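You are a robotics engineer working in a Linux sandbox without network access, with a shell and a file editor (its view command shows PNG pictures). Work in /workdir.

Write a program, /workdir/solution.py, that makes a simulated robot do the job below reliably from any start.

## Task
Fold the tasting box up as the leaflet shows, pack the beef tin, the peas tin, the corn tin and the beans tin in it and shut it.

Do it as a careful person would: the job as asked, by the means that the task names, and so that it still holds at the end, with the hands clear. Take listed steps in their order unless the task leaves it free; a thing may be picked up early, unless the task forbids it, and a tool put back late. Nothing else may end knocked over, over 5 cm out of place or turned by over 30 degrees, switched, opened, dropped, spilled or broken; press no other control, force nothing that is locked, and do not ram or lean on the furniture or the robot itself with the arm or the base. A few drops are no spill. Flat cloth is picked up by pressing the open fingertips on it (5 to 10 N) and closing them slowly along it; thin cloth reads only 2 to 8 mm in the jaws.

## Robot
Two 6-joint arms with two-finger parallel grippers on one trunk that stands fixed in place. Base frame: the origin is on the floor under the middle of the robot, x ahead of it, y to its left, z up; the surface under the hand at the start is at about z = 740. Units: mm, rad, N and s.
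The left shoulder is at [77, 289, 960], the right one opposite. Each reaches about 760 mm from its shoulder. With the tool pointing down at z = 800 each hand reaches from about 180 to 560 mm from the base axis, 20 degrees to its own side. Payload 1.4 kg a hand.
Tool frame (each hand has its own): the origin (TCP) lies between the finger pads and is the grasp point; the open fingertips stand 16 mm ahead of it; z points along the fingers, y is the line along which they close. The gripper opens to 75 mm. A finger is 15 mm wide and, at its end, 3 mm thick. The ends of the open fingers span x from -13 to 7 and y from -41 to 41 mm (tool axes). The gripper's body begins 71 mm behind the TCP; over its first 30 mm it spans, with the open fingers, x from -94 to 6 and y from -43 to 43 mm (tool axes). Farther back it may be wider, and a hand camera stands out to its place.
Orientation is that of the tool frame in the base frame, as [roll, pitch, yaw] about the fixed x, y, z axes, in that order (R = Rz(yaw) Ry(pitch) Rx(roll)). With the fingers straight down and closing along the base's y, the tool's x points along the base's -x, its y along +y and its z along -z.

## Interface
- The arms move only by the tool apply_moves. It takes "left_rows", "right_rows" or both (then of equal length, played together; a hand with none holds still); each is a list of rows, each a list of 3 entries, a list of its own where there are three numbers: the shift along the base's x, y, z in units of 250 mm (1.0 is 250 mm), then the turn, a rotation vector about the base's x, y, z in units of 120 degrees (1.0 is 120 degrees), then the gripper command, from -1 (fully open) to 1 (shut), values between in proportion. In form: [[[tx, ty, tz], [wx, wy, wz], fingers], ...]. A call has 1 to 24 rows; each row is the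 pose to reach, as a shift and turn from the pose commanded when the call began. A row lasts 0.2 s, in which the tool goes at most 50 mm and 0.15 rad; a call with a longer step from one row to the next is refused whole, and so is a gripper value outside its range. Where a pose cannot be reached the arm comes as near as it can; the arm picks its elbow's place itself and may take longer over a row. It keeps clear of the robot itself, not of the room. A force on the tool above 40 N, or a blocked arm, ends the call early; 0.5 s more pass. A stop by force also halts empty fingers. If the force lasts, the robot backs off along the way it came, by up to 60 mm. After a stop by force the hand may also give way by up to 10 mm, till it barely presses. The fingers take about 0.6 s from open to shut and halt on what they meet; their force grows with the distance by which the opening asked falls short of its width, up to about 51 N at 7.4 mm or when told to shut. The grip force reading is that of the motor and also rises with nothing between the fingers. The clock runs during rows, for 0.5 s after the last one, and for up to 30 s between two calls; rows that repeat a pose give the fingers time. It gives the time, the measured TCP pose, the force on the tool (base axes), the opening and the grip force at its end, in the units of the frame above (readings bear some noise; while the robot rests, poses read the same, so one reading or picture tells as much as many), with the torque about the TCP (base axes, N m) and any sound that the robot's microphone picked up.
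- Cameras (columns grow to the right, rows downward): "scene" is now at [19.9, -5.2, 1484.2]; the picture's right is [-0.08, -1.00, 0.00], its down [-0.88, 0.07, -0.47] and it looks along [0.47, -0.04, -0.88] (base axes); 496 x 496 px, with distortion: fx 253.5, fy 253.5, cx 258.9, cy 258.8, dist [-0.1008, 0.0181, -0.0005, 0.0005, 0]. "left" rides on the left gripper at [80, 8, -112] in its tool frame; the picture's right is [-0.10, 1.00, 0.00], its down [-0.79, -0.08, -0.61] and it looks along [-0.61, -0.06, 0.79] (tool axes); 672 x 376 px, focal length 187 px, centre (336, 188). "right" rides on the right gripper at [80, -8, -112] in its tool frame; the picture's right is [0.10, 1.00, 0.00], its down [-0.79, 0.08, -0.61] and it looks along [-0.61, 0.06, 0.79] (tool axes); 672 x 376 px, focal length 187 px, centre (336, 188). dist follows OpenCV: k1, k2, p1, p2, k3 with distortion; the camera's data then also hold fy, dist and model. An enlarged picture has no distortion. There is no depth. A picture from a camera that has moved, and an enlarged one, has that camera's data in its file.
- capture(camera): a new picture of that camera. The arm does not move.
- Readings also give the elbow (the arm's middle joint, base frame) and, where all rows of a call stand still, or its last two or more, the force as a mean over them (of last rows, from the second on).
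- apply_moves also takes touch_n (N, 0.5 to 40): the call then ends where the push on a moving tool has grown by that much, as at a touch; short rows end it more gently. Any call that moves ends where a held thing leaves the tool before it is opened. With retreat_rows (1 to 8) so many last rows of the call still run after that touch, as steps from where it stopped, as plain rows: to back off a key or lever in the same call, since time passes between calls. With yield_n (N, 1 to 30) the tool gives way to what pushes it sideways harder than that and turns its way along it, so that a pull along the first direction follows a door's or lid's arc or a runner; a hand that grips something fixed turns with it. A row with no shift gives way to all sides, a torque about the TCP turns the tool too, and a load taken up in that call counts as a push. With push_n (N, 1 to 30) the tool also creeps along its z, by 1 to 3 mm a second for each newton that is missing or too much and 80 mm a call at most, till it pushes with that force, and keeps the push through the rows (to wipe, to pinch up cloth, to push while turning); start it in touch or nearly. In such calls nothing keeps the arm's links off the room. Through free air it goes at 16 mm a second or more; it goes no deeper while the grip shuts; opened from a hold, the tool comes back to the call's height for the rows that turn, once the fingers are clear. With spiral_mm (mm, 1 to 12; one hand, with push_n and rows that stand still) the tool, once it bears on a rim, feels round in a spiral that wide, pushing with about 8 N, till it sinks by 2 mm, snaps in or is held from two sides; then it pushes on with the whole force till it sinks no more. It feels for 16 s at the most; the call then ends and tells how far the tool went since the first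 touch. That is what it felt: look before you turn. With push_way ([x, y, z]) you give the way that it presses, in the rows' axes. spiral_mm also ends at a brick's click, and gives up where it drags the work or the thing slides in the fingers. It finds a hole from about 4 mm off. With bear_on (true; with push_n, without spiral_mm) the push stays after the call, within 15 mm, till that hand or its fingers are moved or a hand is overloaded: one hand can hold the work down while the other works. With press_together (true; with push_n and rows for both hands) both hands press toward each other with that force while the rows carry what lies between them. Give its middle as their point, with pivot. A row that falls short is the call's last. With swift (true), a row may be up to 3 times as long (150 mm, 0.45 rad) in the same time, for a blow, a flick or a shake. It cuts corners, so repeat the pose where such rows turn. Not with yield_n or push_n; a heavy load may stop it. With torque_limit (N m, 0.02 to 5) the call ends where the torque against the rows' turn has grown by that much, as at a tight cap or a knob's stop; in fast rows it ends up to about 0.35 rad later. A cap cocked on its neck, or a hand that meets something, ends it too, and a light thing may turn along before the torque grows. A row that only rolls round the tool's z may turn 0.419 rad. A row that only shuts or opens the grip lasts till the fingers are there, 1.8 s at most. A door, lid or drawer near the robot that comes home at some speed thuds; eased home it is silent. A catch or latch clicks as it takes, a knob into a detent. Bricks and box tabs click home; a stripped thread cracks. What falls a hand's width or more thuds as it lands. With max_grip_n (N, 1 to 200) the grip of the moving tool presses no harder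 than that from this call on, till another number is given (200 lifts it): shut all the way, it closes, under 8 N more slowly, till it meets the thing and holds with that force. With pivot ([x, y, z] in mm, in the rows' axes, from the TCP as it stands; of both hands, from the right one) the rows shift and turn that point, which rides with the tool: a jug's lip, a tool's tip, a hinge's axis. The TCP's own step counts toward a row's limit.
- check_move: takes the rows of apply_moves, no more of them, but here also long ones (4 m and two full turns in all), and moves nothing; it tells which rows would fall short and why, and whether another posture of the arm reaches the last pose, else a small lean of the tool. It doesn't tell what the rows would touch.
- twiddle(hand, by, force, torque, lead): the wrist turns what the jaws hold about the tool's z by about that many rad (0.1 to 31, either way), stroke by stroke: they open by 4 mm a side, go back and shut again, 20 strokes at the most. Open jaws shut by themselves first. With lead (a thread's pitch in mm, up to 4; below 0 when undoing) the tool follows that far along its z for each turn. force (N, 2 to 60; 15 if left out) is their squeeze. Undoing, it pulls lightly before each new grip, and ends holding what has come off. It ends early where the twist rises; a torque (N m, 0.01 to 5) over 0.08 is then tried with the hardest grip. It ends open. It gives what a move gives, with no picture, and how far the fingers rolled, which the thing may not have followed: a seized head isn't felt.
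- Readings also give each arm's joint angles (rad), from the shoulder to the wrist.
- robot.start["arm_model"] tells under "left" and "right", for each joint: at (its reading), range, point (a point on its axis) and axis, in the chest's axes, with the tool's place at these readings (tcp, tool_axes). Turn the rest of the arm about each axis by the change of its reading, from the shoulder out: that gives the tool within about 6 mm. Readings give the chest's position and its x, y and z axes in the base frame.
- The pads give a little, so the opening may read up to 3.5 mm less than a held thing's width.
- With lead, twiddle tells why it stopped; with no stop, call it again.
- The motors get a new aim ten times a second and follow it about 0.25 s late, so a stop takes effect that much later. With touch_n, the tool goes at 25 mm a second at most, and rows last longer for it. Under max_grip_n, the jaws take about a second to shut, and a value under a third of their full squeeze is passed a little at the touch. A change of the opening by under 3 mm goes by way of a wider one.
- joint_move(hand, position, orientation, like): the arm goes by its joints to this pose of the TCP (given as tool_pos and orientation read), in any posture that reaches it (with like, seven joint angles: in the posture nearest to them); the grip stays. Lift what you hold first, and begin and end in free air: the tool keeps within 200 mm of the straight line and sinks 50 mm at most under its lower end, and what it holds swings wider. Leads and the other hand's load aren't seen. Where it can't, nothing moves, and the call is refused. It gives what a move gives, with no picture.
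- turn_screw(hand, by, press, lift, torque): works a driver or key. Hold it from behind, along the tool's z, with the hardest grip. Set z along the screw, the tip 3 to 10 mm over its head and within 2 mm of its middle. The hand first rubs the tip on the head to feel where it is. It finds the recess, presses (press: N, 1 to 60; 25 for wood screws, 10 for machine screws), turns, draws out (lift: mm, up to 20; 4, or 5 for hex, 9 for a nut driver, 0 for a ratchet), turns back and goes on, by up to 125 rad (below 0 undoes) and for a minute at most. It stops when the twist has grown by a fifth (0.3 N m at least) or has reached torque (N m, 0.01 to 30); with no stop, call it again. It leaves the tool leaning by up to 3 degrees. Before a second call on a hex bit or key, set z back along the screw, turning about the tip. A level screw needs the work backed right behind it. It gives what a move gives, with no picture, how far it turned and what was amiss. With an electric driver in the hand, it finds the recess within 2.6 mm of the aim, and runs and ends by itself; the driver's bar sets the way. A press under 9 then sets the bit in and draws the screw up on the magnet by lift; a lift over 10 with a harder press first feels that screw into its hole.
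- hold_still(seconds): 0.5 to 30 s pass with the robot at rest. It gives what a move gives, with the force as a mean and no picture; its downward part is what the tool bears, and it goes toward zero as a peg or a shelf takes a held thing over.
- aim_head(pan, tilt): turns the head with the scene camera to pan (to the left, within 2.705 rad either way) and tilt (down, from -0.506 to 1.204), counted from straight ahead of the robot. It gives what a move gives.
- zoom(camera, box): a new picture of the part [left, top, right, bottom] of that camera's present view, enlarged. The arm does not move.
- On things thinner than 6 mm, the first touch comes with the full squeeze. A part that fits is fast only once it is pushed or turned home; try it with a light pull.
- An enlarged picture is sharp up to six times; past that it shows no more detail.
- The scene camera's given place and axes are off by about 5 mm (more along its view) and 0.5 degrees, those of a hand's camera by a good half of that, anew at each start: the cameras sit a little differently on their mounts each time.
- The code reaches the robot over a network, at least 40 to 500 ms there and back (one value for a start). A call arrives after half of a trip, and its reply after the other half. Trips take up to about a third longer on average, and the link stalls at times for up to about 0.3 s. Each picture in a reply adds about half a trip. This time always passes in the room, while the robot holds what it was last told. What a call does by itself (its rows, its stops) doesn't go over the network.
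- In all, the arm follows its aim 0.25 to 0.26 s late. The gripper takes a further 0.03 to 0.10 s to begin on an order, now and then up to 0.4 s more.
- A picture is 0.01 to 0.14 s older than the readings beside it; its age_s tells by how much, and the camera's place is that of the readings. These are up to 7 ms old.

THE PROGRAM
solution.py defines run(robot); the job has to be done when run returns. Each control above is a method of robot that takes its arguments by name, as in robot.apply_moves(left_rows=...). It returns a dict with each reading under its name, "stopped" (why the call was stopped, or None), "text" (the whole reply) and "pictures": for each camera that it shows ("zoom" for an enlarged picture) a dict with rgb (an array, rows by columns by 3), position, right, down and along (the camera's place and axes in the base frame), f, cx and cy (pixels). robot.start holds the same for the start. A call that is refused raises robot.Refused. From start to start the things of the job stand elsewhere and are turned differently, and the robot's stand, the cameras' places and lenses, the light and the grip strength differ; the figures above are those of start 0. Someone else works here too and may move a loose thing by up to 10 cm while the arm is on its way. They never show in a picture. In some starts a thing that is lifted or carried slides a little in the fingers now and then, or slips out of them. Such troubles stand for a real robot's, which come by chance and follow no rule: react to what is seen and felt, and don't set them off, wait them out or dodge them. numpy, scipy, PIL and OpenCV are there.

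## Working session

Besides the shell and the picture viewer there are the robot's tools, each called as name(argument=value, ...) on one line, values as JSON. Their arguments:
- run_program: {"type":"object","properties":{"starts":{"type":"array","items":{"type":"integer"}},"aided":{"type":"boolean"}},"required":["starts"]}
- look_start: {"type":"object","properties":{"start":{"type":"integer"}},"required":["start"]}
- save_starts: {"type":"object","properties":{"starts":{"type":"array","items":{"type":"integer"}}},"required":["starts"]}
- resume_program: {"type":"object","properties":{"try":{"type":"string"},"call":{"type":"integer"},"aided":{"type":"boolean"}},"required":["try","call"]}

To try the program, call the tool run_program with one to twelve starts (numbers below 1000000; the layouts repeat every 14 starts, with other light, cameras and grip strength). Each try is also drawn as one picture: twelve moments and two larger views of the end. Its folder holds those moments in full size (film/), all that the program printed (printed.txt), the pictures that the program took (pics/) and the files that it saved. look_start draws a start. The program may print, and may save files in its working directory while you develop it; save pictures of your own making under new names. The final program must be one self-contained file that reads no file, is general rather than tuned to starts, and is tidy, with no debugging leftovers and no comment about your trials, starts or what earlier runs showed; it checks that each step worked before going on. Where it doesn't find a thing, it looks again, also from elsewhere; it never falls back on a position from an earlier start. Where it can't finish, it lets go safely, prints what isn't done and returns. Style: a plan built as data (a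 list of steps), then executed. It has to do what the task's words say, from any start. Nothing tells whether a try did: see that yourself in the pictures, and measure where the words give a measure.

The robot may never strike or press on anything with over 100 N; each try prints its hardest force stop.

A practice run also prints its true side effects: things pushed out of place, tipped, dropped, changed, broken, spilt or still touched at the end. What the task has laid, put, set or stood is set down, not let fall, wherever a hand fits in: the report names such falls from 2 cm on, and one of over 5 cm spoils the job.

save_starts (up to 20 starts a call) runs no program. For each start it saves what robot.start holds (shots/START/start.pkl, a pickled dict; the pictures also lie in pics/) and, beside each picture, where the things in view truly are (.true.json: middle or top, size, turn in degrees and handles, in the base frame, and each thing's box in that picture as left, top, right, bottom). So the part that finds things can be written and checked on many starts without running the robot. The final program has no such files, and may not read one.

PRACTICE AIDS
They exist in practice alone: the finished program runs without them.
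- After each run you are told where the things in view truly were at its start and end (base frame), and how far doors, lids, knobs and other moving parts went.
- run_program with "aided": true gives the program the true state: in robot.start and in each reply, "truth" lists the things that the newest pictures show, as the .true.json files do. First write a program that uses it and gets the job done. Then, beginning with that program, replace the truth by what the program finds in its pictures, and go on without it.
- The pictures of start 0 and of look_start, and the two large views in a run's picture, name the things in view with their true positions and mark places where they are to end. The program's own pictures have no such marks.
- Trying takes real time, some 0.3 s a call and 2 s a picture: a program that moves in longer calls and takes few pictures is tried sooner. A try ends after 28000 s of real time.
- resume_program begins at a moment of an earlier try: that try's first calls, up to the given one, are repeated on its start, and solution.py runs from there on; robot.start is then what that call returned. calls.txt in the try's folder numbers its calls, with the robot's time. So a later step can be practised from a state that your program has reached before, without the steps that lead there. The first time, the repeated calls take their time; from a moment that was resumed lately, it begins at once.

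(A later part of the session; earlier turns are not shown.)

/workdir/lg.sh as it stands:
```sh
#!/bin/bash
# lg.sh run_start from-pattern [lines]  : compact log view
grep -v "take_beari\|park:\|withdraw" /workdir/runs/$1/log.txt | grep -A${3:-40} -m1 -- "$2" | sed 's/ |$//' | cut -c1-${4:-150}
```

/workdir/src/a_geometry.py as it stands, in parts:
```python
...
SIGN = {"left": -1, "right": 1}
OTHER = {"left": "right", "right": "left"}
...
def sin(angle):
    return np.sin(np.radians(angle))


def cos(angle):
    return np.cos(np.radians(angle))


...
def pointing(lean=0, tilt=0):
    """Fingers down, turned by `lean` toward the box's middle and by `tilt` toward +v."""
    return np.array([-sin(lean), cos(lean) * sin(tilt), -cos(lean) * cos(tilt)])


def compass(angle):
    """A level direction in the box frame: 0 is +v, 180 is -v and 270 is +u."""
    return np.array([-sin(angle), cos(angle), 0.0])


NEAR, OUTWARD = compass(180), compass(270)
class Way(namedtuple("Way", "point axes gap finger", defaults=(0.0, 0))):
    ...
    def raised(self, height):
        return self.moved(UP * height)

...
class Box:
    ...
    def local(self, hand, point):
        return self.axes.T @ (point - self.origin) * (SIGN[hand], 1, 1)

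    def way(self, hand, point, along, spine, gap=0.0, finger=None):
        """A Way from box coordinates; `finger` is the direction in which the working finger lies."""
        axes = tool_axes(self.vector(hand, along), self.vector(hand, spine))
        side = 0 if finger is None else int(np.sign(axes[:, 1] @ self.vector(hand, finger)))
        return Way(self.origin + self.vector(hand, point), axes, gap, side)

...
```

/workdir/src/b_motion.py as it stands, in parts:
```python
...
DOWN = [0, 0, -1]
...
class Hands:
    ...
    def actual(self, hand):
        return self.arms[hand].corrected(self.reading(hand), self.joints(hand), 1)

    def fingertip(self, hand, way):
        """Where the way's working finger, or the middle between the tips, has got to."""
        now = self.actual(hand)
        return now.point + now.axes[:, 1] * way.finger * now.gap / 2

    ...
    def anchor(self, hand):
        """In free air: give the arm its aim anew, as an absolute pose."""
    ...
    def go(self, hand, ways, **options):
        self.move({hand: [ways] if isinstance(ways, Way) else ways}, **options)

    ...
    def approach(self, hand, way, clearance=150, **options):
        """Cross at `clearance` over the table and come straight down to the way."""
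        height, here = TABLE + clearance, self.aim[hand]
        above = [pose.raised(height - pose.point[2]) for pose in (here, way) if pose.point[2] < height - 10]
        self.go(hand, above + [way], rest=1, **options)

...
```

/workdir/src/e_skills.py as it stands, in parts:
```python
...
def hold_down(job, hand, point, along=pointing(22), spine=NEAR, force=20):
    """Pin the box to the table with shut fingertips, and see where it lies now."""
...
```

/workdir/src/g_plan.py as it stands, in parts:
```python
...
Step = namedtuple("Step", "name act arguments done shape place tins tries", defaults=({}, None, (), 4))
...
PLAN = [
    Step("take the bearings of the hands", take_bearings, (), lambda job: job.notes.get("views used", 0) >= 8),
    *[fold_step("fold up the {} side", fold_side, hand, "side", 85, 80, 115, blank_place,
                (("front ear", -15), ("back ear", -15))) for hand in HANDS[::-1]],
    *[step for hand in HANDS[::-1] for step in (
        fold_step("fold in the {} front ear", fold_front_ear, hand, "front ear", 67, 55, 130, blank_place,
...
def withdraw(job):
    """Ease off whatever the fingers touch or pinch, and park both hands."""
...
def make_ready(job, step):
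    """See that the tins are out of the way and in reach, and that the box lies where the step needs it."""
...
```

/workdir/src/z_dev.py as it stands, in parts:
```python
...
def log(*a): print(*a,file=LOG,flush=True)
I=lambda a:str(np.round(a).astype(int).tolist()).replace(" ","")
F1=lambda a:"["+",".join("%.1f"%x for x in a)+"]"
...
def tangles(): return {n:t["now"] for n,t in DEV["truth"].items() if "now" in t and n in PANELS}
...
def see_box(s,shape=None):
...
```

```bash
cd /workdir; cat > x2.py <<'EOF'

def experiment(job):
    hands=job.hands; hand="right"; make_ready(job,Step("",None,(),None,{},blank_place)); hold_down(job,"left",(42,-15)); edge=133.5
    INW=compass(90)
    T=[(18,0,"pad",4),(5,0,"pad",9),(9,0,"pad",4),(13,0,"pad",4),(36,0,"pad",4),(42,0,"pad",4),(50,0,"pad",4),(9,20,"pad",4),(42,20,"pad",4),(9,-20,"pad",4),
       (18,0,"d45",4),(18,0,"d135",4),(8,0,"apex",4),(16,0,"apex",4),(24,0,"apex",4),(32,0,"apex",4),(16,0,"apex1",4),(28,0,"apex1",4)]
    for lean,tilt,kind,down in T:
        depth=26
        def pad(u,w):
            if kind=="pad": return job.box.way(hand,(u,0,w),pointing(lean,tilt),NEAR,38,finger=(1,0,0))
            if kind=="d45": return job.box.way(hand,(u+3,0,w),pointing(lean,tilt),compass(135),38,finger=(1,0,0))
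            if kind=="d135": return job.box.way(hand,(u-3,0,w),pointing(lean,tilt),compass(225),38,finger=(1,0,0))
            if kind=="apex": return job.box.way(hand,(u+6.7*cos(lean),0,w-6.7*sin(lean)),pointing(lean,tilt),INW,0)
            return job.box.way(hand,(u+6.7*cos(lean),0,w-6.7*sin(lean)),pointing(lean,12),INW,30,finger=(0,-1,0))
        name="%s l%d t%d"%(kind,lean,tilt); last=np.zeros(3)
        loc=lambda:job.box.local(hand,hands.fingertip(hand,pad(0,0)))-job.box.local(hand,pad(0,0).point)
        try:
            hands.approach(hand,pad(edge+12,30),clearance=70); hands.go(hand,pad(edge+12,8),rest=1); hands.go(hand,pad(edge+12,0),step=4)
            hands.go(hand,pad(edge+12,0),rest=8,push_n=down,push_way=DOWN,slack=90); w0=loc()[2]; a0=tangles()["right side"]
            hands.go(hand,pad(edge-depth,0),step=6,slack=120,push_n=down,push_way=DOWN)
            tip=loc(); out="%s set%.1f table%.1f at%s F%s a%.1f:"%(name,a0,w0,F1(tip),I(job.box.axes.T@hands.reply["right_force"]),tangles()["right side"]); best=0
            for w in np.arange(3,30,1.5):
                hands.go(hand,pad(edge-depth,w),step=5,slack=120); a=tangles()["right side"]; tip=loc(); F=job.box.axes.T@hands.reply["right_force"]
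                if tip[0]<edge-depth+12 and a<6: out+=" SLIP rest%.1f"%a; break
                best=max(a,best); last=F; wl=tip[2]
                if a>12: out+=" OK"; break
            log("X",out,"best %.1f"%best,"w%.1f"%wl,"F",I(last),"lean%.0f"%np.degrees(np.arcsin(-(job.box.axes.T@hands.actual(hand).axes[:,2])[0])))
            hands.go(hand,[pad(edge,w+5),pad(edge+15,w+5),pad(edge+15,40)],slack=90); hands.anchor(hand)
        except Hitch as e:
            log("X",name,e); hands.go(hand,hands.aim[hand].raised(40),slack=90); hands.anchor(hand); withdraw(job); job.see_box(); hold_down(job,"left",(42,-15))
PLAN[1:]=[Step("exp",experiment,(),lambda job:False,{},None,(),1)]
EOF
./mk.py cals=1 exp=x2.py; grep -n "40 N\|STOP" data/log062_5.txt | cut -c1-250; grep -B6 -A3 -m1 "STOP" data/log062_5.txt | cut -c1-200
```

```text
115:[253] caught_edg:1069 r p[100,-6,-2] e[77,-6,-7] F[-1,5,2] o38 | box[402,14,-6] STOP stopped in row 13 (left hand): the force on the tool passed its limit at 40 N (the readings are from after the
116:!! fold up the right side: stopped in row 13 (left hand): the force on the tool passed its limit at 40 N (the readings are from after the stop); the commanded pose is now the measured one
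[241] caught_edg:1071 r p[98,-5,2] e[68,-5,-15] F[21,2,-3] o40 | RS=4
[243] caught_edg:1071 r p[97,-5,9] e[67,-5,-15] F[20,3,-3] o40 | RS=12
[245] caught_edg:1071 r p[34,-2,30] e[4,-2,1] F[1,0,-2] o38 | RS=0
[247] fold_flap:1084 r p[130,-3,66] e[2,-3,4] F[-2,3,-1] o38 |
[249] SEE [398.2,3.8,-5.0] d[-3.8,0.8,-0.0] mis0.8 RS=0/0 4s
[251] caught_edg:1068 r p[126,-1,6] e[1,-1,1] F[1,-2,2] o38 |
[253] caught_edg:1069 r p[100,-6,-2] e[77,-6,-7] F[-1,5,2] o38 | box[402,14,-6] STOP stopped in row 13 (left hand): the force on the tool passed its limit at 40 N (the readings are from after the
!! fold up the right side: stopped in row 13 (left hand): the force on the tool passed its limit at 40 N (the readings are from after the stop); the commanded pose is now the measured one
[255] withdraw:1519 r p[98,0,100] e[-4,6,-5] F[0,0,-2] o38 |
[257] withdraw:1519 l p[-44,-13,101] e[-2,0,-2] F[1,0,-2] o0 |
```

run_program(starts=[3,5,9], aided=true)

```text
start 3: the program ran to its end; ended at 582 s after 341 calls; force stops 5, the hardest at 40 N; side effects: none; picture: runs/064_start3/film.png
truly, at the start (base frame, mm): tasting box middle [362.0, 69.0, 741.0], turned -96.0 degrees; beef tin middle [397.0, 423.0, 750.0], turned -14.0 degrees; tasting box inside top [364.0, 69.0, 743.0], turned -96.0 degrees; peas tin middle [481.0, 334.0, 750.0], turned -24.0 degrees; corn tin middle [393.0, -199.0, 750.0], turned 69.0 degrees; beans tin middle [522.0, -176.0, 750.0], turned -7.0 degrees; tasting box right front ear middle [252.0, -30.0, 741.0], turned to -0.0 degrees (shut 90.0, open 0.0); tasting box right side middle [351.0, -41.0, 741.0], turned to 0.0 degrees (shut 90.0, open 0.0); tasting box front wall middle [265.0, 79.0, 741.0], turned to -0.0 degrees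 (shut 90.0, open 0.0); tasting box wall top middle [238.0, 81.0, 741.0], turned to -0.0 degrees (shut 90.0, open 0.0); tasting box inner wall middle [212.0, 84.0, 741.0], turned to -0.0 degrees (shut 90.0, open 0.0); tasting box left front ear middle [274.0, 188.0, 741.0], turned to -0.0 degrees (shut 90.0, open 0.0); tasting box left side middle [374.0, 178.0, 741.0], turned to 0.0 degrees (shut 90.0, open 0.0); tasting box right back ear middle [448.0, -50.0, 741.0], turned to 0.0 degrees (shut 90.0, open 0.0); tasting box left back ear middle [470.0, 168.0, 741.0], turned to 0.0 degrees (shut 90.0, open 0.0); tasting box back wall middle [460.0, 59.0, 741.0], turned to -0.0 degrees (shut 90.0, open 0.0)
truly, at the end (base frame, mm): tasting box middle [391.0, -1.0, 741.0], turned -93.0 degrees; beef tin middle [397.0, 423.0, 750.0], turned -14.0 degrees; tasting box inside top [393.0, -1.0, 743.0], turned -93.0 degrees; peas tin middle [481.0, 334.0, 750.0], turned -24.0 degrees; corn tin middle [401.0, -202.0, 750.0], turned 60.0 degrees; beans tin middle [510.0, -254.0, 750.0], turned -6.0 degrees; cup bracket middle [559.0, -555.0, 744.0], turned -90.0 degrees; tasting box left front ear middle [297.0, 114.0, 742.0], turned to 0.0 degrees (shut 90.0, open 0.0); tasting box right front ear middle [286.0, -106.0, 742.0], turned to 0.3 degrees (shut 90.0, open 0.0); catch beaker middle [616.0, -440.0, 779.0], turned -90.0 degrees; tasting box left side middle [397.0, 109.0, 742.0], turned to 0.2 degrees (shut 90.0, open 0.0); tasting box right side middle [386.0, -111.0, 742.0], turned to 0.0 degrees (shut 90.0, open 0.0); tasting box right back ear middle [483.0, -116.0, 742.0], turned to 0.3 degrees (shut 90.0, open 0.0); tasting box left back ear middle [494.0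, 104.0, 742.0], turned to 0.1 degrees (shut 90.0, open 0.0)
truly, parts that move: tasting box right front ear turns from 90 (shut) to 0 (open) degrees: -0 at the start, -0 to 0.3 on the way, 0.3 at the end; tasting box right side turns from 90 (shut) to 0 (open) degrees: 0 at the start, -0.2 to 10.3 on the way, 0 at the end; tasting box front wall turns from 90 (shut) to 0 (open) degrees: -0 at the start, -0 to -0 on the way, 0 at the end; tasting box wall top turns from 90 (shut) to 0 (open) degrees: -0 at the start, -0 to -0 on the way, -0 at the end; tasting box inner wall turns from 90 (shut) to 0 (open) degrees: -0 at the start, -0 to -0 on the way, -0 at the end; tasting box left front ear turns from 90 (shut) to 0 (open) degrees: -0 at the start, -0 to 0.1 on the way, 0 at the end; tasting box left side turns from 90 (shut) to 0 (open) degrees: 0 at the start, 0 to 0.2 on the way, 0.2 at the end; tasting box right back ear turns from 90 (shut) to 0 (open) degrees: 0 at the start, 0 to 0.3 on the way, 0.3 at the end
Not done: exp

start 5: the program ran to its end; ended at 460 s after 326 calls; force stops 4, the hardest at 40 N; side effects: none; picture: runs/064_start5/film.png
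truly, at the start (base frame, mm): tasting box middle [408.0, -23.0, 741.0], turned -102.0 degrees; beef tin middle [224.0, 186.0, 750.0], turned -104.0 degrees; tasting box inside top [410.0, -23.0, 743.0], turned -102.0 degrees; peas tin middle [476.0, 233.0, 750.0], turned 138.0 degrees; corn tin middle [229.0, -258.0, 750.0], turned -36.0 degrees; beans tin middle [447.0, -228.0, 750.0], turned 74.0 degrees; tasting box right front ear middle [287.0, -110.0, 741.0], turned to -0.0 degrees (shut 90.0, open 0.0); tasting box right side middle [385.0, -131.0, 741.0], turned to 0.0 degrees (shut 90.0, open 0.0); tasting box front wall middle [312.0, -2.0, 741.0], turned to -0.0 degrees (shut 90.0, open 0.0); tasting box wall top middle [286.0, 3.0, 741.0], turned to -0.0 degrees (shut 90.0, open 0.0); tasting box inner wall middle [260.0, 9.0, 741.0], turned to 0.0 degrees (shut 90.0, open 0.0); tasting box left front ear middle [333.0, 106.0, 741.0], turned to -0.0 degrees (shut 90.0, open 0.0); tasting box right back ear middle [480.0, -151.0, 741.0], turned to 0.0 degrees (shut 90.0, open 0.0); tasting box back wall middle [504.0, -43.0, 741.0], turned to -0.0 degrees (shut 90.0, open 0.0); tasting box left side middle [431.0, 85.0, 741.0], turned to 0.0 degrees (shut 90.0, open 0.0); tasting box right lid wing middle [576.0, -161.0, 741.0], turned to 0.0 degrees (shut 90.0, open 0.0)
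truly, at the end (base frame, mm): tasting box middle [403.0, -18.0, 741.0], turned -94.0 degrees; beef tin middle [335.0, 238.0, 750.0], turned -81.0 degrees; tasting box inside top [404.0, -18.0, 743.0], turned -94.0 degrees; peas tin middle [476.0, 233.0, 750.0], turned 138.0 degrees; corn tin middle [348.0, -197.0, 750.0], turned -47.0 degrees; beans tin middle [448.0, -215.0, 750.0], turned 70.0 degrees; catch beaker middle [566.0, -540.0, 779.0], turned -90.0 degrees; tasting box right front ear middle [296.0, -122.0, 742.0], turned to 0.2 degrees (shut 90.0, open 0.0); cup bracket middle [509.0, -655.0, 744.0], turned -90.0 degrees; tasting box left front ear middle [310.0, 98.0, 742.0], turned to 0.1 degrees (shut 90.0, open 0.0); tasting box right side middle [395.0, -128.0, 742.0], turned to 0.0 degrees (shut 90.0, open 0.0); tasting box left side middle [410.0, 92.0, 742.0], turned to 0.1 degrees (shut 90.0, open 0.0); tasting box right back ear middle [492.0, -134.0, 742.0], turned to 0.5 degrees (shut 90.0, open 0.0); stand leg middle [681.0, -520.0, 813.0], turned 90.0 degrees
truly, parts that move: tasting box right front ear turns from 90 (shut) to 0 (open) degrees: -0 at the start, -0 to 0.2 on the way, 0.2 at the end; tasting box right side turns from 90 (shut) to 0 (open) degrees: 0 at the start, -0.2 to 9.6 on the way, 0 at the end; tasting box front wall turns from 90 (shut) to 0 (open) degrees: -0 at the start, -0 to -0 on the way, 0 at the end; tasting box wall top turns from 90 (shut) to 0 (open) degrees: -0 at the start, -0 to -0 on the way, -0 at the end; tasting box inner wall turns from 90 (shut) to 0 (open) degrees: 0 at the start, 0 to 0 on the way, -0 at the end; tasting box left front ear turns from 90 (shut) to 0 (open) degrees: -0 at the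 start, -0 to 0.1 on the way, 0.1 at the end; tasting box right back ear turns from 90 (shut) to 0 (open) degrees: 0 at the start, 0 to 0.6 on the way, 0.5 at the end; tasting box back wall turns from 90 (shut) to 0 (open) degrees: -0 at the start, -0 to 0.1 on the way, 0 at the end
Not done: exp

start 9: the program ran to its end; ended at 57 s after 41 calls; force stops 0; side effects: none; picture: runs/064_start9/film.png
truly, at the start (base frame, mm): tasting box middle [453.0, 103.0, 741.0], turned -79.0 degrees; beef tin middle [384.0, 313.0, 750.0], turned 84.0 degrees; tasting box inside top [455.0, 103.0, 743.0], turned -79.0 degrees; peas tin middle [579.0, 364.0, 750.0], turned 95.0 degrees; corn tin middle [381.0, -211.0, 750.0], turned 140.0 degrees; beans tin middle [677.0, -217.0, 750.0], turned -61.0 degrees; tasting box right front ear middle [375.0, -23.0, 741.0], turned to -0.0 degrees (shut 90.0, open 0.0); tasting box inner wall middle [305.0, 75.0, 741.0], turned to -0.0 degrees (shut 90.0, open 0.0); tasting box wall top middle [331.0, 80.0, 741.0], turned to -0.0 degrees (shut 90.0, open 0.0); tasting box left front ear middle [335.0, 193.0, 741.0], turned to -0.0 degrees (shut 90.0, open 0.0); tasting box front wall middle [357.0, 85.0, 741.0], turned to -0.0 degrees (shut 90.0, open 0.0); tasting box left side middle [433.0, 211.0, 741.0], turned to 0.0 degrees (shut 90.0, open 0.0); tasting box right side middle [473.0, -5.0, 741.0], turned to 0.0 degrees (shut 90.0, open 0.0); tasting box left back ear middle [529.0, 229.0, 741.0], turned to 0.0 degrees (shut 90.0, open 0.0); tasting box back wall middle [549.0, 121.0, 741.0], turned to -0.0 degrees (shut 90.0, open 0.0); tasting box right back ear middle [569.0, 13.0, 741.0], turned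 to 0.0 degrees (shut 90.0, open 0.0)
truly, at the end (base frame, mm): tasting box middle [453.0, 103.0, 741.0], turned -79.0 degrees; beef tin middle [384.0, 313.0, 750.0], turned 84.0 degrees; tasting box inside top [455.0, 103.0, 743.0], turned -79.0 degrees; peas tin middle [628.0, 410.0, 750.0], turned 103.0 degrees; corn tin middle [382.0, -236.0, 750.0], turned 136.0 degrees; beans tin middle [677.0, -217.0, 750.0], turned -61.0 degrees; tasting box left front ear middle [335.0, 193.0, 741.0], turned to -0.0 degrees (shut 90.0, open 0.0); tasting box left side middle [433.0, 211.0, 741.0], turned to 0.0 degrees (shut 90.0, open 0.0); tasting box left back ear middle [529.0, 229.0, 741.0], turned to 0.0 degrees (shut 90.0, open 0.0); tasting box wall top middle [331.0, 80.0, 741.0], turned to -0.0 degrees (shut 90.0, open 0.0); tasting box inner wall middle [305.0, 75.0, 741.0], turned to -0.0 degrees (shut 90.0, open 0.0); tasting box front wall middle [357.0, 85.0, 741.0], turned to -0.0 degrees (shut 90.0, open 0.0)
truly, parts that move: tasting box right front ear turns from 90 (shut) to 0 (open) degrees: -0 at the start, -0 to -0 on the way, -0 at the end; tasting box inner wall turns from 90 (shut) to 0 (open) degrees: -0 at the start, -0 to -0 on the way, -0 at the end; tasting box wall top turns from 90 (shut) to 0 (open) degrees: -0 at the start, -0 to -0 on the way, -0 at the end; tasting box left front ear turns from 90 (shut) to 0 (open) degrees: -0 at the start, -0 to -0 on the way, -0 at the end; tasting box front wall turns from 90 (shut) to 0 (open) degrees: -0 at the start, -0 to -0 on the way, -0 at the end; tasting box left side turns from 90 (shut) to 0 (open) degrees: 0 at the start, 0 to 0 on the way, 0 at the end; tasting box right side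 turns from 90 (shut) to 0 (open) degrees: 0 at the start, 0 to 0 on the way, 0 at the end; tasting box left back ear turns from 90 (shut) to 0 (open) degrees: 0 at the start, 0 to 0 on the way, 0 at the end
exp: the finger has found nothing to press on
Not done: exp
```

```bash
cd /workdir; for s in 3 5; do grep "^X" runs/064_start$s/log.txt | cut -c1-150; echo; done; grep -v "park" runs/064_start9/log.txt | tail -32 | cut -c1-150
```

```text
X pad l18 t0 set0.1 table-7.7 at[128.7,-1.5,-7.0] F[10,-1,7] a-0.0: SLIP rest0.8 best 4.3 w-1.7 F [5,3,-4] lean16
X pad l5 t0 set0.8 table-8.2 at[132.5,-2.2,-4.4] F[10,0,10] a0.0: SLIP rest-0.0 best -0.0 w-3.4 F [2,2,2] lean3
X pad l9 t0 set0.0 table-8.2 at[129.9,-2.0,-6.9] F[10,-1,5] a0.4: SLIP rest0.0 best 8.4 w1.6 F [6,2,-4] lean7
X pad l13 t0 set0.0 table-7.9 at[130.7,-1.4,-7.1] F[9,-2,5] a-0.0: SLIP rest0.6 best 5.8 w-0.6 F [7,2,-4] lean11
X pad l36 t0 stopped in row 5 (right hand): the force on the tool passed its limit at 40 N (the readings are from after the stop); the commanded pose 
X pad l42 t0 set0.6 table-6.9 at[127.2,-2.3,-7.6] F[20,1,17] a0.4: SLIP rest0.0 best 10.3 w5.7 F [7,2,-4] lean39
X pad l50 t0 stopped in row 4 (right hand): the force on the tool passed its limit at 40 N (the readings are from after the stop); the commanded pose 
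X pad l9 t20 set0.0 table-4.8 at[129.0,-1.5,-4.3] F[9,-1,2] a0.0: SLIP rest0.2 best 6.6 w3.9 F [5,1,-2] lean8
X pad l42 t20 stopped in row 4 (right hand): the force on the tool passed its limit at 40 N (the readings are from after the stop); the commanded pose
X pad l9 t-20 set0.2 table-3.9 at[129.2,-1.0,-4.3] F[9,-1,5] a0.0: SLIP rest0.0 best 9.2 w6.0 F [5,0,-4] lean7
X d45 l18 t0 set0.0 table-6.6 at[127.3,-2.0,-5.8] F[12,2,11] a-0.1: SLIP rest0.0 best -0.0 w-4.0 F [8,2,3] lean17
X d135 l18 t0 set0.0 table-6.3 at[137.7,-3.8,-6.6] F[11,-1,5] a0.0: SLIP rest0.0 best -0.0 w-2.4 F [3,1,2] lean17
X apex l8 t0 set0.0 table-6.6 at[131.4,-2.1,-6.3] F[13,-2,8] a-0.1: SLIP rest1.3 best 1.6 w-2.9 F [7,0,-3] lean7
X apex l16 t0 stopped in row 6 (right hand): the force on the tool passed its limit at 40 N (the readings are from after the stop); the commanded pose
X apex l24 t0 stopped in row 5 (right hand): the force on the tool passed its limit at 40 N (the readings are from after the stop); the commanded pose
X apex l32 t0 set1.1 table6.0 at[108.5,-3.1,6.4] F[0,0,-2] a1.1: SLIP rest1.1 best 0.0 w-2.9 F [0,0,0] lean32
X apex1 l16 t0 set1.1 table-5.1 at[109.5,0.8,6.5] F[1,-2,1] a1.1: SLIP rest1.1 best 0.0 w-2.9 F [0,0,0] lean16
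X apex1 l28 t0 set1.1 table1.4 at[122.0,-3.6,-3.5] F[29,-6,26] a-0.2: SLIP rest0.0 best 0.0 w-1.0 F [9,2,5] lean27

X pad l18 t0 set0.0 table-5.3 at[129.7,-1.7,-4.5] F[10,-2,6] a-0.0: SLIP rest0.6 best 6.1 w2.0 F [7,4,-4] lean17
X pad l5 t0 set0.6 table-5.5 at[139.0,-1.3,-1.4] F[13,1,14] a-0.0: SLIP rest-0.0 best -0.0 w-1.5 F [1,3,2] lean3
X pad l9 t0 set0.0 table-5.5 at[131.2,-2.8,-5.0] F[10,-3,6] a0.1: SLIP rest0.0 best 9.6 w5.2 F [6,4,-4] lean8
X pad l13 t0 set0.0 table-5.3 at[131.6,-2.4,-4.9] F[10,-3,5] a-0.0: SLIP rest0.5 best 6.7 w2.3 F [8,1,-5] lean12
X pad l36 t0 stopped in row 6 (right hand): the force on the tool passed its limit at 40 N (the readings are from after the stop); the commanded pose 
X pad l42 t0 set0.5 table-3.6 at[128.1,-2.7,-4.3] F[20,0,16] a0.2: SLIP rest0.0 best 0.2 w-2.1 F [11,0,-2] lean40
X pad l50 t0 set0.0 table0.2 at[126.9,-2.7,-2.6] F[29,1,20] a-0.2: SLIP rest0.0 best 0.0 w2.9 F [1,2,-1] lean49
X pad l9 t20 set0.0 table-3.6 at[130.4,-2.4,-3.6] F[9,-1,5] a-0.0: SLIP rest0.0 best 8.8 w5.1 F [7,2,-5] lean8
X pad l42 t20 stopped in row 4 (right hand): the force on the tool passed its limit at 40 N (the readings are from after the stop); the commanded pose
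X pad l9 t-20 set0.0 table-0.9 at[130.4,-1.4,-1.3] F[10,-3,5] a-0.0: SLIP rest-0.0 best 8.6 w8.0 F [7,1,-4] lean8
X d45 l18 t0 set0.0 table-3.7 at[123.1,-2.2,-1.2] F[6,-2,6] a-0.0: SLIP rest0.0 best 0.0 w8.0 F [0,0,0] lean17
X d135 l18 t0 set0.0 table-4.0 at[134.3,-2.9,-2.9] F[10,-2,8] a-0.1: SLIP rest0.0 best -0.0 w-1.3 F [6,0,4] lean16
X apex l8 t0 set0.0 table-4.2 at[132.1,-3.6,-3.7] F[11,-3,7] a-0.0: SLIP rest1.3 best 2.2 w-0.4 F [7,0,-3] lean7
X apex l16 t0 stopped in row 6 (right hand): the force on the tool passed its limit at 40 N (the readings are from after the stop); the commanded pose
X apex l24 t0 stopped in row 4 (right hand): the force on the tool passed its limit at 40 N (the readings are from after the stop); the commanded pose
X apex l32 t0 set1.2 table3.0 at[118.5,-1.7,2.3] F[21,-2,18] a-0.1: SLIP rest-0.1 best 0.0 w-0.4 F [0,0,0] lean30
X apex1 l16 t0 set0.0 table-1.5 at[107.9,0.8,10.0] F[1,-2,1] a0.0: SLIP rest0.0 best 0.0 w-0.4 F [0,0,0] lean16
X apex1 l28 t0 set0.0 table6.6 at[106.7,1.1,4.8] F[2,-1,5] a0.0: SLIP rest0.0 best 0.0 w-0.4 F [0,0,0] lean29

[9] SEE [451.8,102.5,10.4] d[-1.2,-0.5,-0.6] mis0.7  2s
[13] SEE [451.8,102.5,10.4] d[-1.2,-0.5,-0.6] mis0.7  1s
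=== exp (call 13, 21 s real, 14 s robot)
[14] TIN beef scene [383,312,83] d[-1.0,-1.5,0.0,-1.0]
[14] TIN peas scene [576,360,95] d[-2.8,-3.8,0.0,0.0]
[15] TIN corn scene [379,-211,-40] d[-1.8,0.0,0.0,0.0]
[15] TIN beans scene [672,-215,119] d[-5.0,2.0,0.0,-0.5]
[17] move_tin_a:1001 r p[293,-130,62] e[-2,-3,2] F[0,0,1] o0 |
[18] TIN corn right [377,-213,-40] d[-4.0,-2.2,0.0,0.5]
[19] slide:920 r p[295,-132,34] e[-2,-1,2] F[0,0,1] o0 |
[20] slide:920 r p[296,-131,31] e[-3,-2,1] F[-1,-2,1] o0 |
[21] slide:921 r p[297,-130,21] e[-2,0,1] F[0,0,1] o0 |
[22] slide:922 r p[298,-130,13] e[-1,-1,-6] F[-1,0,8] o0 |
[23] slide:922 r p[298,-130,13] e[0,0,0] F[0,0,5] o0 |
[24] slide:929 r p[319,-133,13] e[-5,-1,0] F[-2,3,6] o0 | corn[382,-232,0]
[25] slide:929 r p[323,-133,13] e[-6,-1,0] F[-1,0,3] o0 |
[26] slide:935 r p[322,-126,67] e[-1,7,-6] F[1,0,-2] o0 | corn[382,-236,0]
[29] TIN corn scene [381,-235,-44] d[-1.0,0.8,0.0,0.5]
[29] TIN beans scene [672,-215,120] d[-4.8,1.8,0.0,0.5]
[31] move_tin_a:1001 l p[-230,166,63] e[1,-3,3] F[0,0,2] o0 |
[32] TIN peas left [579,364,95] d[-0.2,0.2,0.0,0.0]
[33] slide:920 l p[-233,170,37] e[1,-2,5] F[0,0,2] o0 | peas[628,410,0]
[34] slide:920 l p[-235,171,31] e[1,-3,3] F[0,-6,2] o0 |
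[35] slide:921 l p[-235,172,19] e[1,-1,2] F[0,-3,1] o0 |
[36] slide:922 l p[-234,173,2] e[2,-1,-15] F[1,-2,2] o0 |
[37] slide:922 l p[-234,173,-2] e[0,0,-4] F[0,-2,8] o0 |
!! exp: the finger has found nothing to press on
[38] withdraw:1519 l p[-235,173,97] e[0,8,-7] F[0,0,-1] o0 |
[41] SEE [451.8,102.5,10.4] d[-1.2,-0.5,-0.6] mis0.7  1s
!! Not done: exp
spent {'apply_moves': 48, 'joint_move': 10, 'aim_head': 1, 'capture': 5, 'zoom': 9, 'check_move': 2} cpu 9
END call 41, 84 s real {'LFE': 0, 'LS': 0, 'LBE': 0, 'IW': 0, 'WT': 0, 'FW': 0, 'RFE': 0, 'RS': 0, 'RBE': 0, 'BW': 0, 'RW': 0, 'LW': 0, 'LID': 0, 'TK'
```

```bash
cd /workdir; cat > x3.py <<'EOF'

def experiment(job):
    hands=job.hands
    for _ in range(3):
        try: make_ready(job,Step("",None,(),None,{},blank_place)); break
        except Hitch as e: withdraw(job)
    edge=133.5
    for hand,T in (("right",[(36,12,0),(36,12,1),(36,12,2),(50,15,1),(50,15,2),(50,12,1.5)]),("left",[(26,10,1),(26,10,2),(44,16,2),(44,12,1),(60,16,1.5)])):
      hold_down(job,OTHER[hand],(42,-15)); name0=hand+" side"
      for depth,lean0,k in T:
        def pad(u,w,lean=lean0): return job.box.way(hand,(u,0,w),pointing(lean,0),NEAR,38,finger=(1,0,0))
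        name="%s d%d l%d k%.1f"%(hand,depth,lean0,k)
        loc=lambda:job.box.local(hand,hands.fingertip(hand,pad(0,0)))
        ln=lambda:np.degrees(np.arcsin(-(job.box.axes.T@hands.actual(hand).axes[:,2])[0]*SIGN[hand]))
        try:
            hands.approach(hand,pad(edge+12,30),clearance=70); hands.go(hand,pad(edge+12,8),rest=1); hands.go(hand,pad(edge+12,0),step=4)
            hands.go(hand,pad(edge+12,0),rest=8,push_n=4,push_way=DOWN,slack=90); w0=loc()[2]; a0=tangles()[name0]
            hands.go(hand,pad(edge-depth,0),step=6,slack=120,push_n=4,push_way=DOWN)
            tip=loc(); out="%s set%.1f table%.1f at%s L%.0f F%s:"%(name,a0,w0,F1(tip),ln(),I(job.box.axes.T@hands.reply[hand+"_force"])); best=0; w0=tip[2]
            for w in np.arange(3,50,2.5):
                th=np.degrees(np.arcsin(np.clip((loc()[2]-w0+2)/47,0,1)))
                hands.go(hand,pad(edge-depth-47*(1-cos(th)),w,lean0-k*th),step=5,slack=120); a=tangles()[name0]; tip=loc(); F=job.box.axes.T@hands.reply[hand+"_force"]
                if a<best-3 or (tip[0]<edge-depth+10 and a<3): out+=" SLIP"; break
                best=max(a,best); last=F
                if a>1: out+=" %.0f>%.0f(L%.0f)"%(tip[2]-w0,a,ln())
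                if a>32: out+=" OK"; break
            hands.go(hand,[pad(edge,w+5),pad(edge+15,w+5),pad(edge+15,50)],slack=90); hands.anchor(hand)
            log("X",out,"F",I(last),"rest %.1f"%tangles()[name0])
            if tangles()[name0]>3: break
        except Hitch as e:
            log("X",name,e); withdraw(job); job.see_box(); hold_down(job,OTHER[hand],(42,-15))
      withdraw(job); job.see_box({name0:10})
PLAN[1:]=[Step("exp",experiment,(),lambda job:False,{},None,(),1)]
EOF
./mk.py cals=1 exp=x3.py
```

```text
(no output)
```

run_program(starts=[3,5], aided=true)

```text
start 3: the program ran to its end; ended at 292 s after 167 calls; force stops 0; side effects: none; picture: runs/065_start3/film.png
truly, at the start (base frame, mm): tasting box middle [362.0, 69.0, 741.0], turned -96.0 degrees; beef tin middle [397.0, 423.0, 750.0], turned -14.0 degrees; tasting box inside top [364.0, 69.0, 743.0], turned -96.0 degrees; peas tin middle [481.0, 334.0, 750.0], turned -24.0 degrees; corn tin middle [393.0, -199.0, 750.0], turned 69.0 degrees; beans tin middle [522.0, -176.0, 750.0], turned -7.0 degrees; tasting box right front ear middle [252.0, -30.0, 741.0], turned to -0.0 degrees (shut 90.0, open 0.0); tasting box right side middle [351.0, -41.0, 741.0], turned to 0.0 degrees (shut 90.0, open 0.0); tasting box front wall middle [265.0, 79.0, 741.0], turned to -0.0 degrees (shut 90.0, open 0.0); tasting box wall top middle [238.0, 81.0, 741.0], turned to -0.0 degrees (shut 90.0, open 0.0); tasting box inner wall middle [212.0, 84.0, 741.0], turned to -0.0 degrees (shut 90.0, open 0.0); tasting box left front ear middle [274.0, 188.0, 741.0], turned to -0.0 degrees (shut 90.0, open 0.0); tasting box left side middle [374.0, 178.0, 741.0], turned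 to 0.0 degrees (shut 90.0, open 0.0); tasting box right back ear middle [448.0, -50.0, 741.0], turned to 0.0 degrees (shut 90.0, open 0.0); tasting box left back ear middle [470.0, 168.0, 741.0], turned to 0.0 degrees (shut 90.0, open 0.0); tasting box back wall middle [460.0, 59.0, 741.0], turned to -0.0 degrees (shut 90.0, open 0.0)
truly, at the end (base frame, mm): tasting box middle [394.0, 15.0, 741.0], turned -92.0 degrees; beef tin middle [397.0, 423.0, 750.0], turned -14.0 degrees; tasting box inside top [395.0, 15.0, 743.0], turned -92.0 degrees; peas tin middle [481.0, 334.0, 750.0], turned -24.0 degrees; corn tin middle [392.0, -238.0, 750.0], turned 62.0 degrees; beans tin middle [508.0, -260.0, 750.0], turned -18.0 degrees; tasting box left front ear middle [298.0, 128.0, 743.0], turned to 0.0 degrees (shut 90.0, open 0.0); cup bracket middle [559.0, -555.0, 744.0], turned -90.0 degrees; tasting box left side middle [398.0, 125.0, 743.0], turned to 4.4 degrees (shut 90.0, open 0.0); catch beaker middle [616.0, -440.0, 779.0], turned -90.0 degrees; tasting box right front ear middle [289.0, -91.0, 747.0], turned to 0.1 degrees (shut 90.0, open 0.0); tasting box right side middle [389.0, -95.0, 747.0], turned to 13.8 degrees (shut 90.0, open 0.0); tasting box left back ear middle [495.0, 121.0, 743.0], turned to 0.1 degrees (shut 90.0, open 0.0); tasting box right back ear middle [486.0, -98.0, 747.0], turned to 0.1 degrees (shut 90.0, open 0.0)
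truly, parts that move: tasting box right front ear turns from 90 (shut) to 0 (open) degrees: -0 at the start, -0 to 0.1 on the way, 0.1 at the end; tasting box right side turns from 90 (shut) to 0 (open) degrees: 0 at the start, -0.1 to 32.2 on the way, 13.8 at the end; tasting box front wall turns from 90 (shut) to 0 (open) degrees: -0 at the start, -0 to 0.1 on the way, 0 at the end; tasting box wall top turns from 90 (shut) to 0 (open) degrees: -0 at the start, -0 to -0 on the way, -0 at the end; tasting box inner wall turns from 90 (shut) to 0 (open) degrees: -0 at the start, -0 to -0 on the way, -0 at the end; tasting box left front ear turns from 90 (shut) to 0 (open) degrees: -0 at the start, -0 to 0.1 on the way, 0 at the end; tasting box left side turns from 90 (shut) to 0 (open) degrees: 0 at the start, -0.1 to 22.1 on the way, 4.4 at the end; tasting box right back ear turns from 90 (shut) to 0 (open) degrees: 0 at the start, 0 to 0.1 on the way, 0.1 at the end
Not done: exp

start 5: the program ran to its end; ended at 255 s after 181 calls; force stops 0; side effects: none; picture: runs/065_start5/film.png
truly, at the start (base frame, mm): tasting box middle [408.0, -23.0, 741.0], turned -102.0 degrees; beef tin middle [224.0, 186.0, 750.0], turned -104.0 degrees; tasting box inside top [410.0, -23.0, 743.0], turned -102.0 degrees; peas tin middle [476.0, 233.0, 750.0], turned 138.0 degrees; corn tin middle [229.0, -258.0, 750.0], turned -36.0 degrees; beans tin middle [447.0, -228.0, 750.0], turned 74.0 degrees; tasting box right front ear middle [287.0, -110.0, 741.0], turned to -0.0 degrees (shut 90.0, open 0.0); tasting box right side middle [385.0, -131.0, 741.0], turned to 0.0 degrees (shut 90.0, open 0.0); tasting box front wall middle [312.0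, -2.0, 741.0], turned to -0.0 degrees (shut 90.0, open 0.0); tasting box wall top middle [286.0, 3.0, 741.0], turned to -0.0 degrees (shut 90.0, open 0.0); tasting box inner wall middle [260.0, 9.0, 741.0], turned to 0.0 degrees (shut 90.0, open 0.0); tasting box left front ear middle [333.0, 106.0, 741.0], turned to -0.0 degrees (shut 90.0, open 0.0); tasting box right back ear middle [480.0, -151.0, 741.0], turned to 0.0 degrees (shut 90.0, open 0.0); tasting box back wall middle [504.0, -43.0, 741.0], turned to -0.0 degrees (shut 90.0, open 0.0); tasting box left side middle [431.0, 85.0, 741.0], turned to 0.0 degrees (shut 90.0, open 0.0); tasting box right lid wing middle [576.0, -161.0, 741.0], turned to 0.0 degrees (shut 90.0, open 0.0)
truly, at the end (base frame, mm): tasting box middle [405.0, -5.0, 741.0], turned -94.0 degrees; beef tin middle [334.0, 239.0, 750.0], turned -80.0 degrees; tasting box inside top [406.0, -5.0, 743.0], turned -94.0 degrees; peas tin middle [476.0, 233.0, 750.0], turned 138.0 degrees; corn tin middle [341.0, -238.0, 750.0], turned -39.0 degrees; beans tin middle [447.0, -228.0, 750.0], turned 74.0 degrees; catch beaker middle [566.0, -540.0, 779.0], turned -90.0 degrees; tasting box left front ear middle [313.0, 111.0, 747.0], turned to 0.1 degrees (shut 90.0, open 0.0); cup bracket middle [509.0, -655.0, 744.0], turned -90.0 degrees; tasting box right front ear middle [297.0, -107.0, 747.0], turned to 0.2 degrees (shut 90.0, open 0.0); tasting box right side middle [397.0, -114.0, 747.0], turned to 12.7 degrees (shut 90.0, open 0.0); tasting box left side middle [412.0, 104.0, 747.0], turned to 14.1 degrees (shut 90.0, open 0.0); tasting box right back ear middle [494.0, -121.0, 747.0], turned to 0.1 degrees (shut 90.0, open 0.0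); stand leg middle [681.0, -520.0, 813.0], turned 90.0 degrees
truly, parts that move: tasting box right front ear turns from 90 (shut) to 0 (open) degrees: -0 at the start, -0 to 0.2 on the way, 0.2 at the end; tasting box right side turns from 90 (shut) to 0 (open) degrees: 0 at the start, 0 to 31.7 on the way, 12.7 at the end; tasting box front wall turns from 90 (shut) to 0 (open) degrees: -0 at the start, -0 to -0 on the way, 0 at the end; tasting box wall top turns from 90 (shut) to 0 (open) degrees: -0 at the start, -0 to -0 on the way, -0 at the end; tasting box inner wall turns from 90 (shut) to 0 (open) degrees: 0 at the start, 0 to 0 on the way, -0 at the end; tasting box left front ear turns from 90 (shut) to 0 (open) degrees: -0 at the start, -0 to 0.1 on the way, 0.1 at the end; tasting box right back ear turns from 90 (shut) to 0 (open) degrees: 0 at the start, 0 to 0.1 on the way, 0.1 at the end; tasting box back wall turns from 90 (shut) to 0 (open) degrees: -0 at the start, -0 to 0.1 on the way, 0.1 at the end
Not done: exp
```

```bash
cd /workdir; for s in 3 5; do grep "^X" runs/065_start$s/log.txt | cut -c1-330; echo; done
```

```text
X right d36 l12 k0.0 set0.0 table-7.6 at[127.9,-2.0,-7.2] L5 F[11,-1,7]: 3>1(L5) 4>2(L5) 6>4(L5) 8>7(L5) 10>10(L5) 14>14(L5) SLIP F [9,1,-4] rest 0.0
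X right d36 l12 k1.0 set0.0 table-7.8 at[128.6,-1.0,-7.4] L5 F[12,-2,7]: 2>2(L3) 5>5(L0) 9>9(L-3) 13>14(L-8) SLIP F [12,-1,-1] rest 2.5
X right d36 l12 k2.0 set2.5 table-8.0 at[129.4,-1.2,-7.4] L5 F[12,-1,6]: 4>7(L0) 12>16(L-9) 21>27(L-21) 21>27(L-21) 21>27(L-21) 22>27(L-21) 22>27(L-21) 23>27(L-21) 23>28(L-22) 23>28(L-22) 24>28(L-22) 25>28(L-22) 25>29(L-22) 25>30(L-22) 26>32(L-22) 27>32(L-22) OK F [4,6,-1] rest 13.9
X left d26 l10 k1.0 set0.1 table-4.5 at[131.1,-1.6,-4.2] L5 F[-10,-3,5]: 2>2(L3) 4>4(L1) 7>8(L-2) 11>13(L-6) SLIP F [-10,-4,-1] rest 0.0
X left d26 l10 k2.0 set0.0 table-4.8 at[131.6,-1.1,-4.2] L5 F[-10,-3,5]: 4>4(L0) 11>13(L-9) SLIP F [-11,-1,6] rest 0.1
X left d44 l16 k2.0 set0.1 table-4.6 at[130.8,-2.4,-4.0] L6 F[-14,-2,8]: 3>2(L2) 8>9(L-4) 19>22(L-18) SLIP F [-16,-2,0] rest 4.4

X right d36 l12 k0.0 set0.0 table-5.3 at[129.2,-2.5,-5.1] L5 F[12,-1,8]: 4>2(L5) 5>4(L5) 8>8(L5) 10>10(L5) 12>13(L5) SLIP F [9,1,-4] rest 0.0
X right d36 l12 k1.0 set0.0 table-5.1 at[129.8,-1.6,-5.2] L5 F[12,-2,8]: 2>2(L3) 5>4(L0) 8>9(L-3) 12>14(L-8) SLIP F [12,-3,-1] rest 2.2
X right d36 l12 k2.0 set2.2 table-5.4 at[130.3,-2.4,-5.3] L5 F[13,0,7]: 4>6(L0) 11>15(L-9) 22>27(L-22) 22>27(L-22) 22>27(L-22) 22>27(L-22) 22>27(L-22) 22>27(L-22) 23>27(L-22) 23>27(L-22) 23>27(L-22) 24>28(L-22) 24>28(L-22) 24>28(L-22) 24>29(L-22) 25>29(L-22) 25>29(L-22) 25>29(L-22) 27>32(L-22) F [5,5,-3] rest 12.7
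X left d26 l10 k1.0 set0.1 table-4.4 at[131.1,-3.0,-4.6] L5 F[-9,-4,5]: 2>2(L3) 4>5(L0) 8>9(L-3) 11>13(L-8) SLIP F [-10,-3,-1] rest 0.0
X left d26 l10 k2.0 set0.0 table-4.4 at[132.0,-0.2,-4.6] L5 F[-10,-2,6]: 3>4(L0) 10>11(L-9) SLIP F [-9,-3,4] rest 0.1
X left d44 l16 k2.0 set0.1 table-4.3 at[131.0,-1.9,-4.5] L6 F[-15,-2,7]: 2>2(L2) 8>9(L-3) SLIP F [-15,-3,-1] rest 2.7
X left d44 l12 k1.0 set2.7 table-4.6 at[131.7,-1.5,-2.9] L2 F[-16,-1,9]: 2>7(L0) 5>10(L-3) 9>16(L-6) 15>23(L-11) 24>35(L-18) OK F [-14,-3,4] rest 14.1
```

```bash
cd /workdir; grep -v "take_beari\|park:\|withdraw" data/log062_10.txt | grep -A32 -m1 "^\[726\]" | sed 's/ |$//' | cut -c1-170; ./lg.sh 062_start10 "raise the front" 42 150 | tail -38
```

```text
[726] roll_front:1211 r p[25,-155,120] e[5,0,0] F[0,0,2] o0
[728] roll_front:1212 r p[26,-129,53] e[6,-1,-2] F[2,-1,1] o0
[730] roll_front:1214 r p[20,-98,73] e[0,2,0] F[3,-2,0] o0
[732] roll_front:1214 r p[20,-72,78] e[0,2,1] F[2,-3,0] o0
[734] roll_front:1214 r p[20,-52,77] e[0,2,2] F[2,-3,1] o0
[736] roll_front:1217 r p[23,-59,61] e[3,0,1] F[1,0,3] o40 | WT=60 IW=47 FW=49
[738] roll_front:1217 r p[23,-57,52] e[3,0,3] F[3,-2,17] o44 | LFE=88 LS=91 RFE=88 RS=90 WT=70 IW=52 FW=47
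[740] roll_front:1217 r p[23,-57,51] e[3,0,15] F[5,-5,16] o44 | WT=74 IW=47 STOP stopped in row 3 (right hand): the force on the tool passed its limit at 44 N (the readin
!! roll the inner wall down into its slots: stopped in row 3 (right hand): the force on the tool passed its limit at 44 N (the readings are from after the stop); the comm
[749] SEE [400.2,-4.5,0.8] d[-0.8,-0.5,-0.2] mis0.3 FW=50/47 WT=44/55 IW=44/44 LS=89/88 LFE=85/85 RS=88/87 RFE=85/84 12s
!! Not done: roll the inner wall down into its slots; fold the lid's right wing; fold the lid's left wing; raise the back wall; fold the tuck flap; pack the beef tin; pac
spent {'apply_moves': 922, 'joint_move': 46, 'aim_head': 1, 'capture': 57, 'zoom': 59, 'check_move': 4} cpu 137
END call 749, 1428 s real {'LFE': 85, 'LS': 88, 'RFE': 84, 'LBE': 90, 'RS': 87, 'WT': 55, 'IW': 44, 'FW': 47, 'BW': 0, 'LW': 0, 'LID': 0, 'RBE': 98, 'TK': 0, 'RW': 0}
[563] raise_fron:1184 r p[17,-146,25] e[2,-1,0] F[1,-1,1] o75
[565] push_in:1173 r p[16,-145,10] e[1,-1,0] F[1,0,2] o75
[567] push_in:1174 r p[27,-124,4] e[12,-32,-6] F[2,-13,5] o75 | box[405,5,3]
[569] caught_edg:1179 r p[28,-123,9] e[13,-31,-11] F[2,-8,-2] o75 | FW=2
[571] caught_edg:1179 r p[28,-122,16] e[13,-31,-10] F[2,-9,-3] o75 | WT=3 IW=2 FW=4
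[573] caught_edg:1179 r p[29,-120,22] e[14,-32,-10] F[2,-9,-2] o75 | WT=5 IW=4 box[407,4,3]
[575] caught_edg:1179 r p[29,-118,28] e[14,-32,-10] F[1,-9,0] o75 | WT=7 IW=7 FW=7
[577] caught_edg:1179 r p[29,-116,34] e[14,-33,-10] F[2,-9,-1] o75 | WT=10 IW=9
[579] caught_edg:1179 r p[30,-112,40] e[15,-32,-10] F[1,-10,-1] o75 | WT=13 IW=12 FW=9
[581] caught_edg:1179 r p[15,-78,52] e[0,-2,-4] F[-1,1,-2] o75 | WT=-1 IW=-1 FW=1
[583] raise_fron:1187 r p[17,-142,55] e[2,-2,-2] F[-3,1,-1] o75
[585] SEE [405.5,3.5,3.8] d[-2.5,0.5,-0.2] mis0.7 FW=0/1 WT=0/-1 5s
[587] push_in:1173 r p[16,-145,11] e[1,-1,1] F[0,0,2] o75
[589] push_in:1174 r p[24,-126,3] e[9,-34,-6] F[2,-12,5] o75 | box[412,1,5]
[591] caught_edg:1179 r p[25,-125,8] e[10,-34,-12] F[1,-8,-3] o75
[593] caught_edg:1179 r p[26,-124,14] e[11,-34,-12] F[0,-9,-2] o75 | WT=2 IW=2 FW=4
[595] caught_edg:1179 r p[26,-123,20] e[11,-34,-12] F[1,-9,-2] o75 | WT=5 IW=4 box[414,0,6]
[597] caught_edg:1179 r p[27,-121,27] e[12,-34,-11] F[1,-10,-2] o75 | WT=7 IW=7 FW=6
[599] caught_edg:1179 r p[27,-118,33] e[12,-34,-11] F[1,-9,0] o75 | WT=10 IW=9
[601] caught_edg:1179 r p[27,-115,39] e[12,-35,-11] F[1,-9,-1] o75 | WT=12 IW=11 FW=10
[603] caught_edg:1179 r p[27,-111,46] e[12,-34,-10] F[1,-9,1] o75 | WT=16 IW=14
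[605] caught_edg:1179 r p[27,-101,53] e[12,-30,-9] F[1,-6,0] o75 | WT=39 FW=5
[607] raise_fron:1187 r p[18,-142,54] e[3,-2,-2] F[-3,2,-2] o75 | WT=20 IW=-1 FW=1
[609] SEE [412.5,-0.2,6.2] d[-1.5,-0.2,0.2] mis0.7 FW=1/1 WT=-1/20 4s
[611] push_in:1173 r p[16,-145,12] e[1,0,3] F[-1,-2,2] o75
[613] push_in:1174 r p[19,-136,5] e[4,-20,-4] F[0,-10,11] o75
[615] raise_fron:1195 r p[17,-122,21] e[2,-9,-8] F[0,-2,-1] o75 | WT=26 IW=2 FW=3
[617] raise_fron:1195 r p[16,-114,38] e[1,-6,-7] F[0,-1,-4] o75 | WT=32 IW=4 FW=10
[619] raise_fron:1195 r p[18,-108,55] e[3,-6,-6] F[-2,1,-3] o66 | WT=38 IW=7 FW=17
[621] raise_fron:1195 r p[19,-99,67] e[4,-7,-6] F[-1,1,-2] o55 | WT=41 FW=27
[623] raise_fron:1195 r p[19,-91,73] e[4,-12,-8] F[-2,0,0] o46 | LFE=71 LS=79 RFE=70 RS=78 WT=45 IW=9 FW=35
[625] raise_fron:1195 r p[20,-77,74] e[5,-13,-9] F[-3,-1,2] o36 | LFE=72 LS=77 RFE=72 RS=76 WT=60 IW=11 FW=42
[627] raise_fron:1195 r p[19,-56,74] e[4,-9,-5] F[2,-6,3] o30 | LFE=79 LS=75 RFE=79 RS=74 WT=65 FW=59
[629] raise_fron:1195 r p[19,-39,70] e[4,-6,-3] F[3,-5,5] o30 | LFE=91 RFE=92 WT=69 FW=72
[631] raise_fron:1196 r p[11,-130,133] e[-4,2,0] F[0,0,-2] o60 | LFE=69 RFE=68 WT=34 IW=1 FW=33
[638] SEE [412.5,0.5,5.6] d[-0.5,0.5,-0.4] mis1.1 FW=45/33 WT=13/34 IW=3/1 LS=82/75 RS=81/75 4s
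=== roll the inner wall down into its slots (call 638, 1195 s real, 643 s robot)
[640] hold_down:1047 l p[-38,-16,61] e[-3,-1,1] F[1,1,1] o0
```

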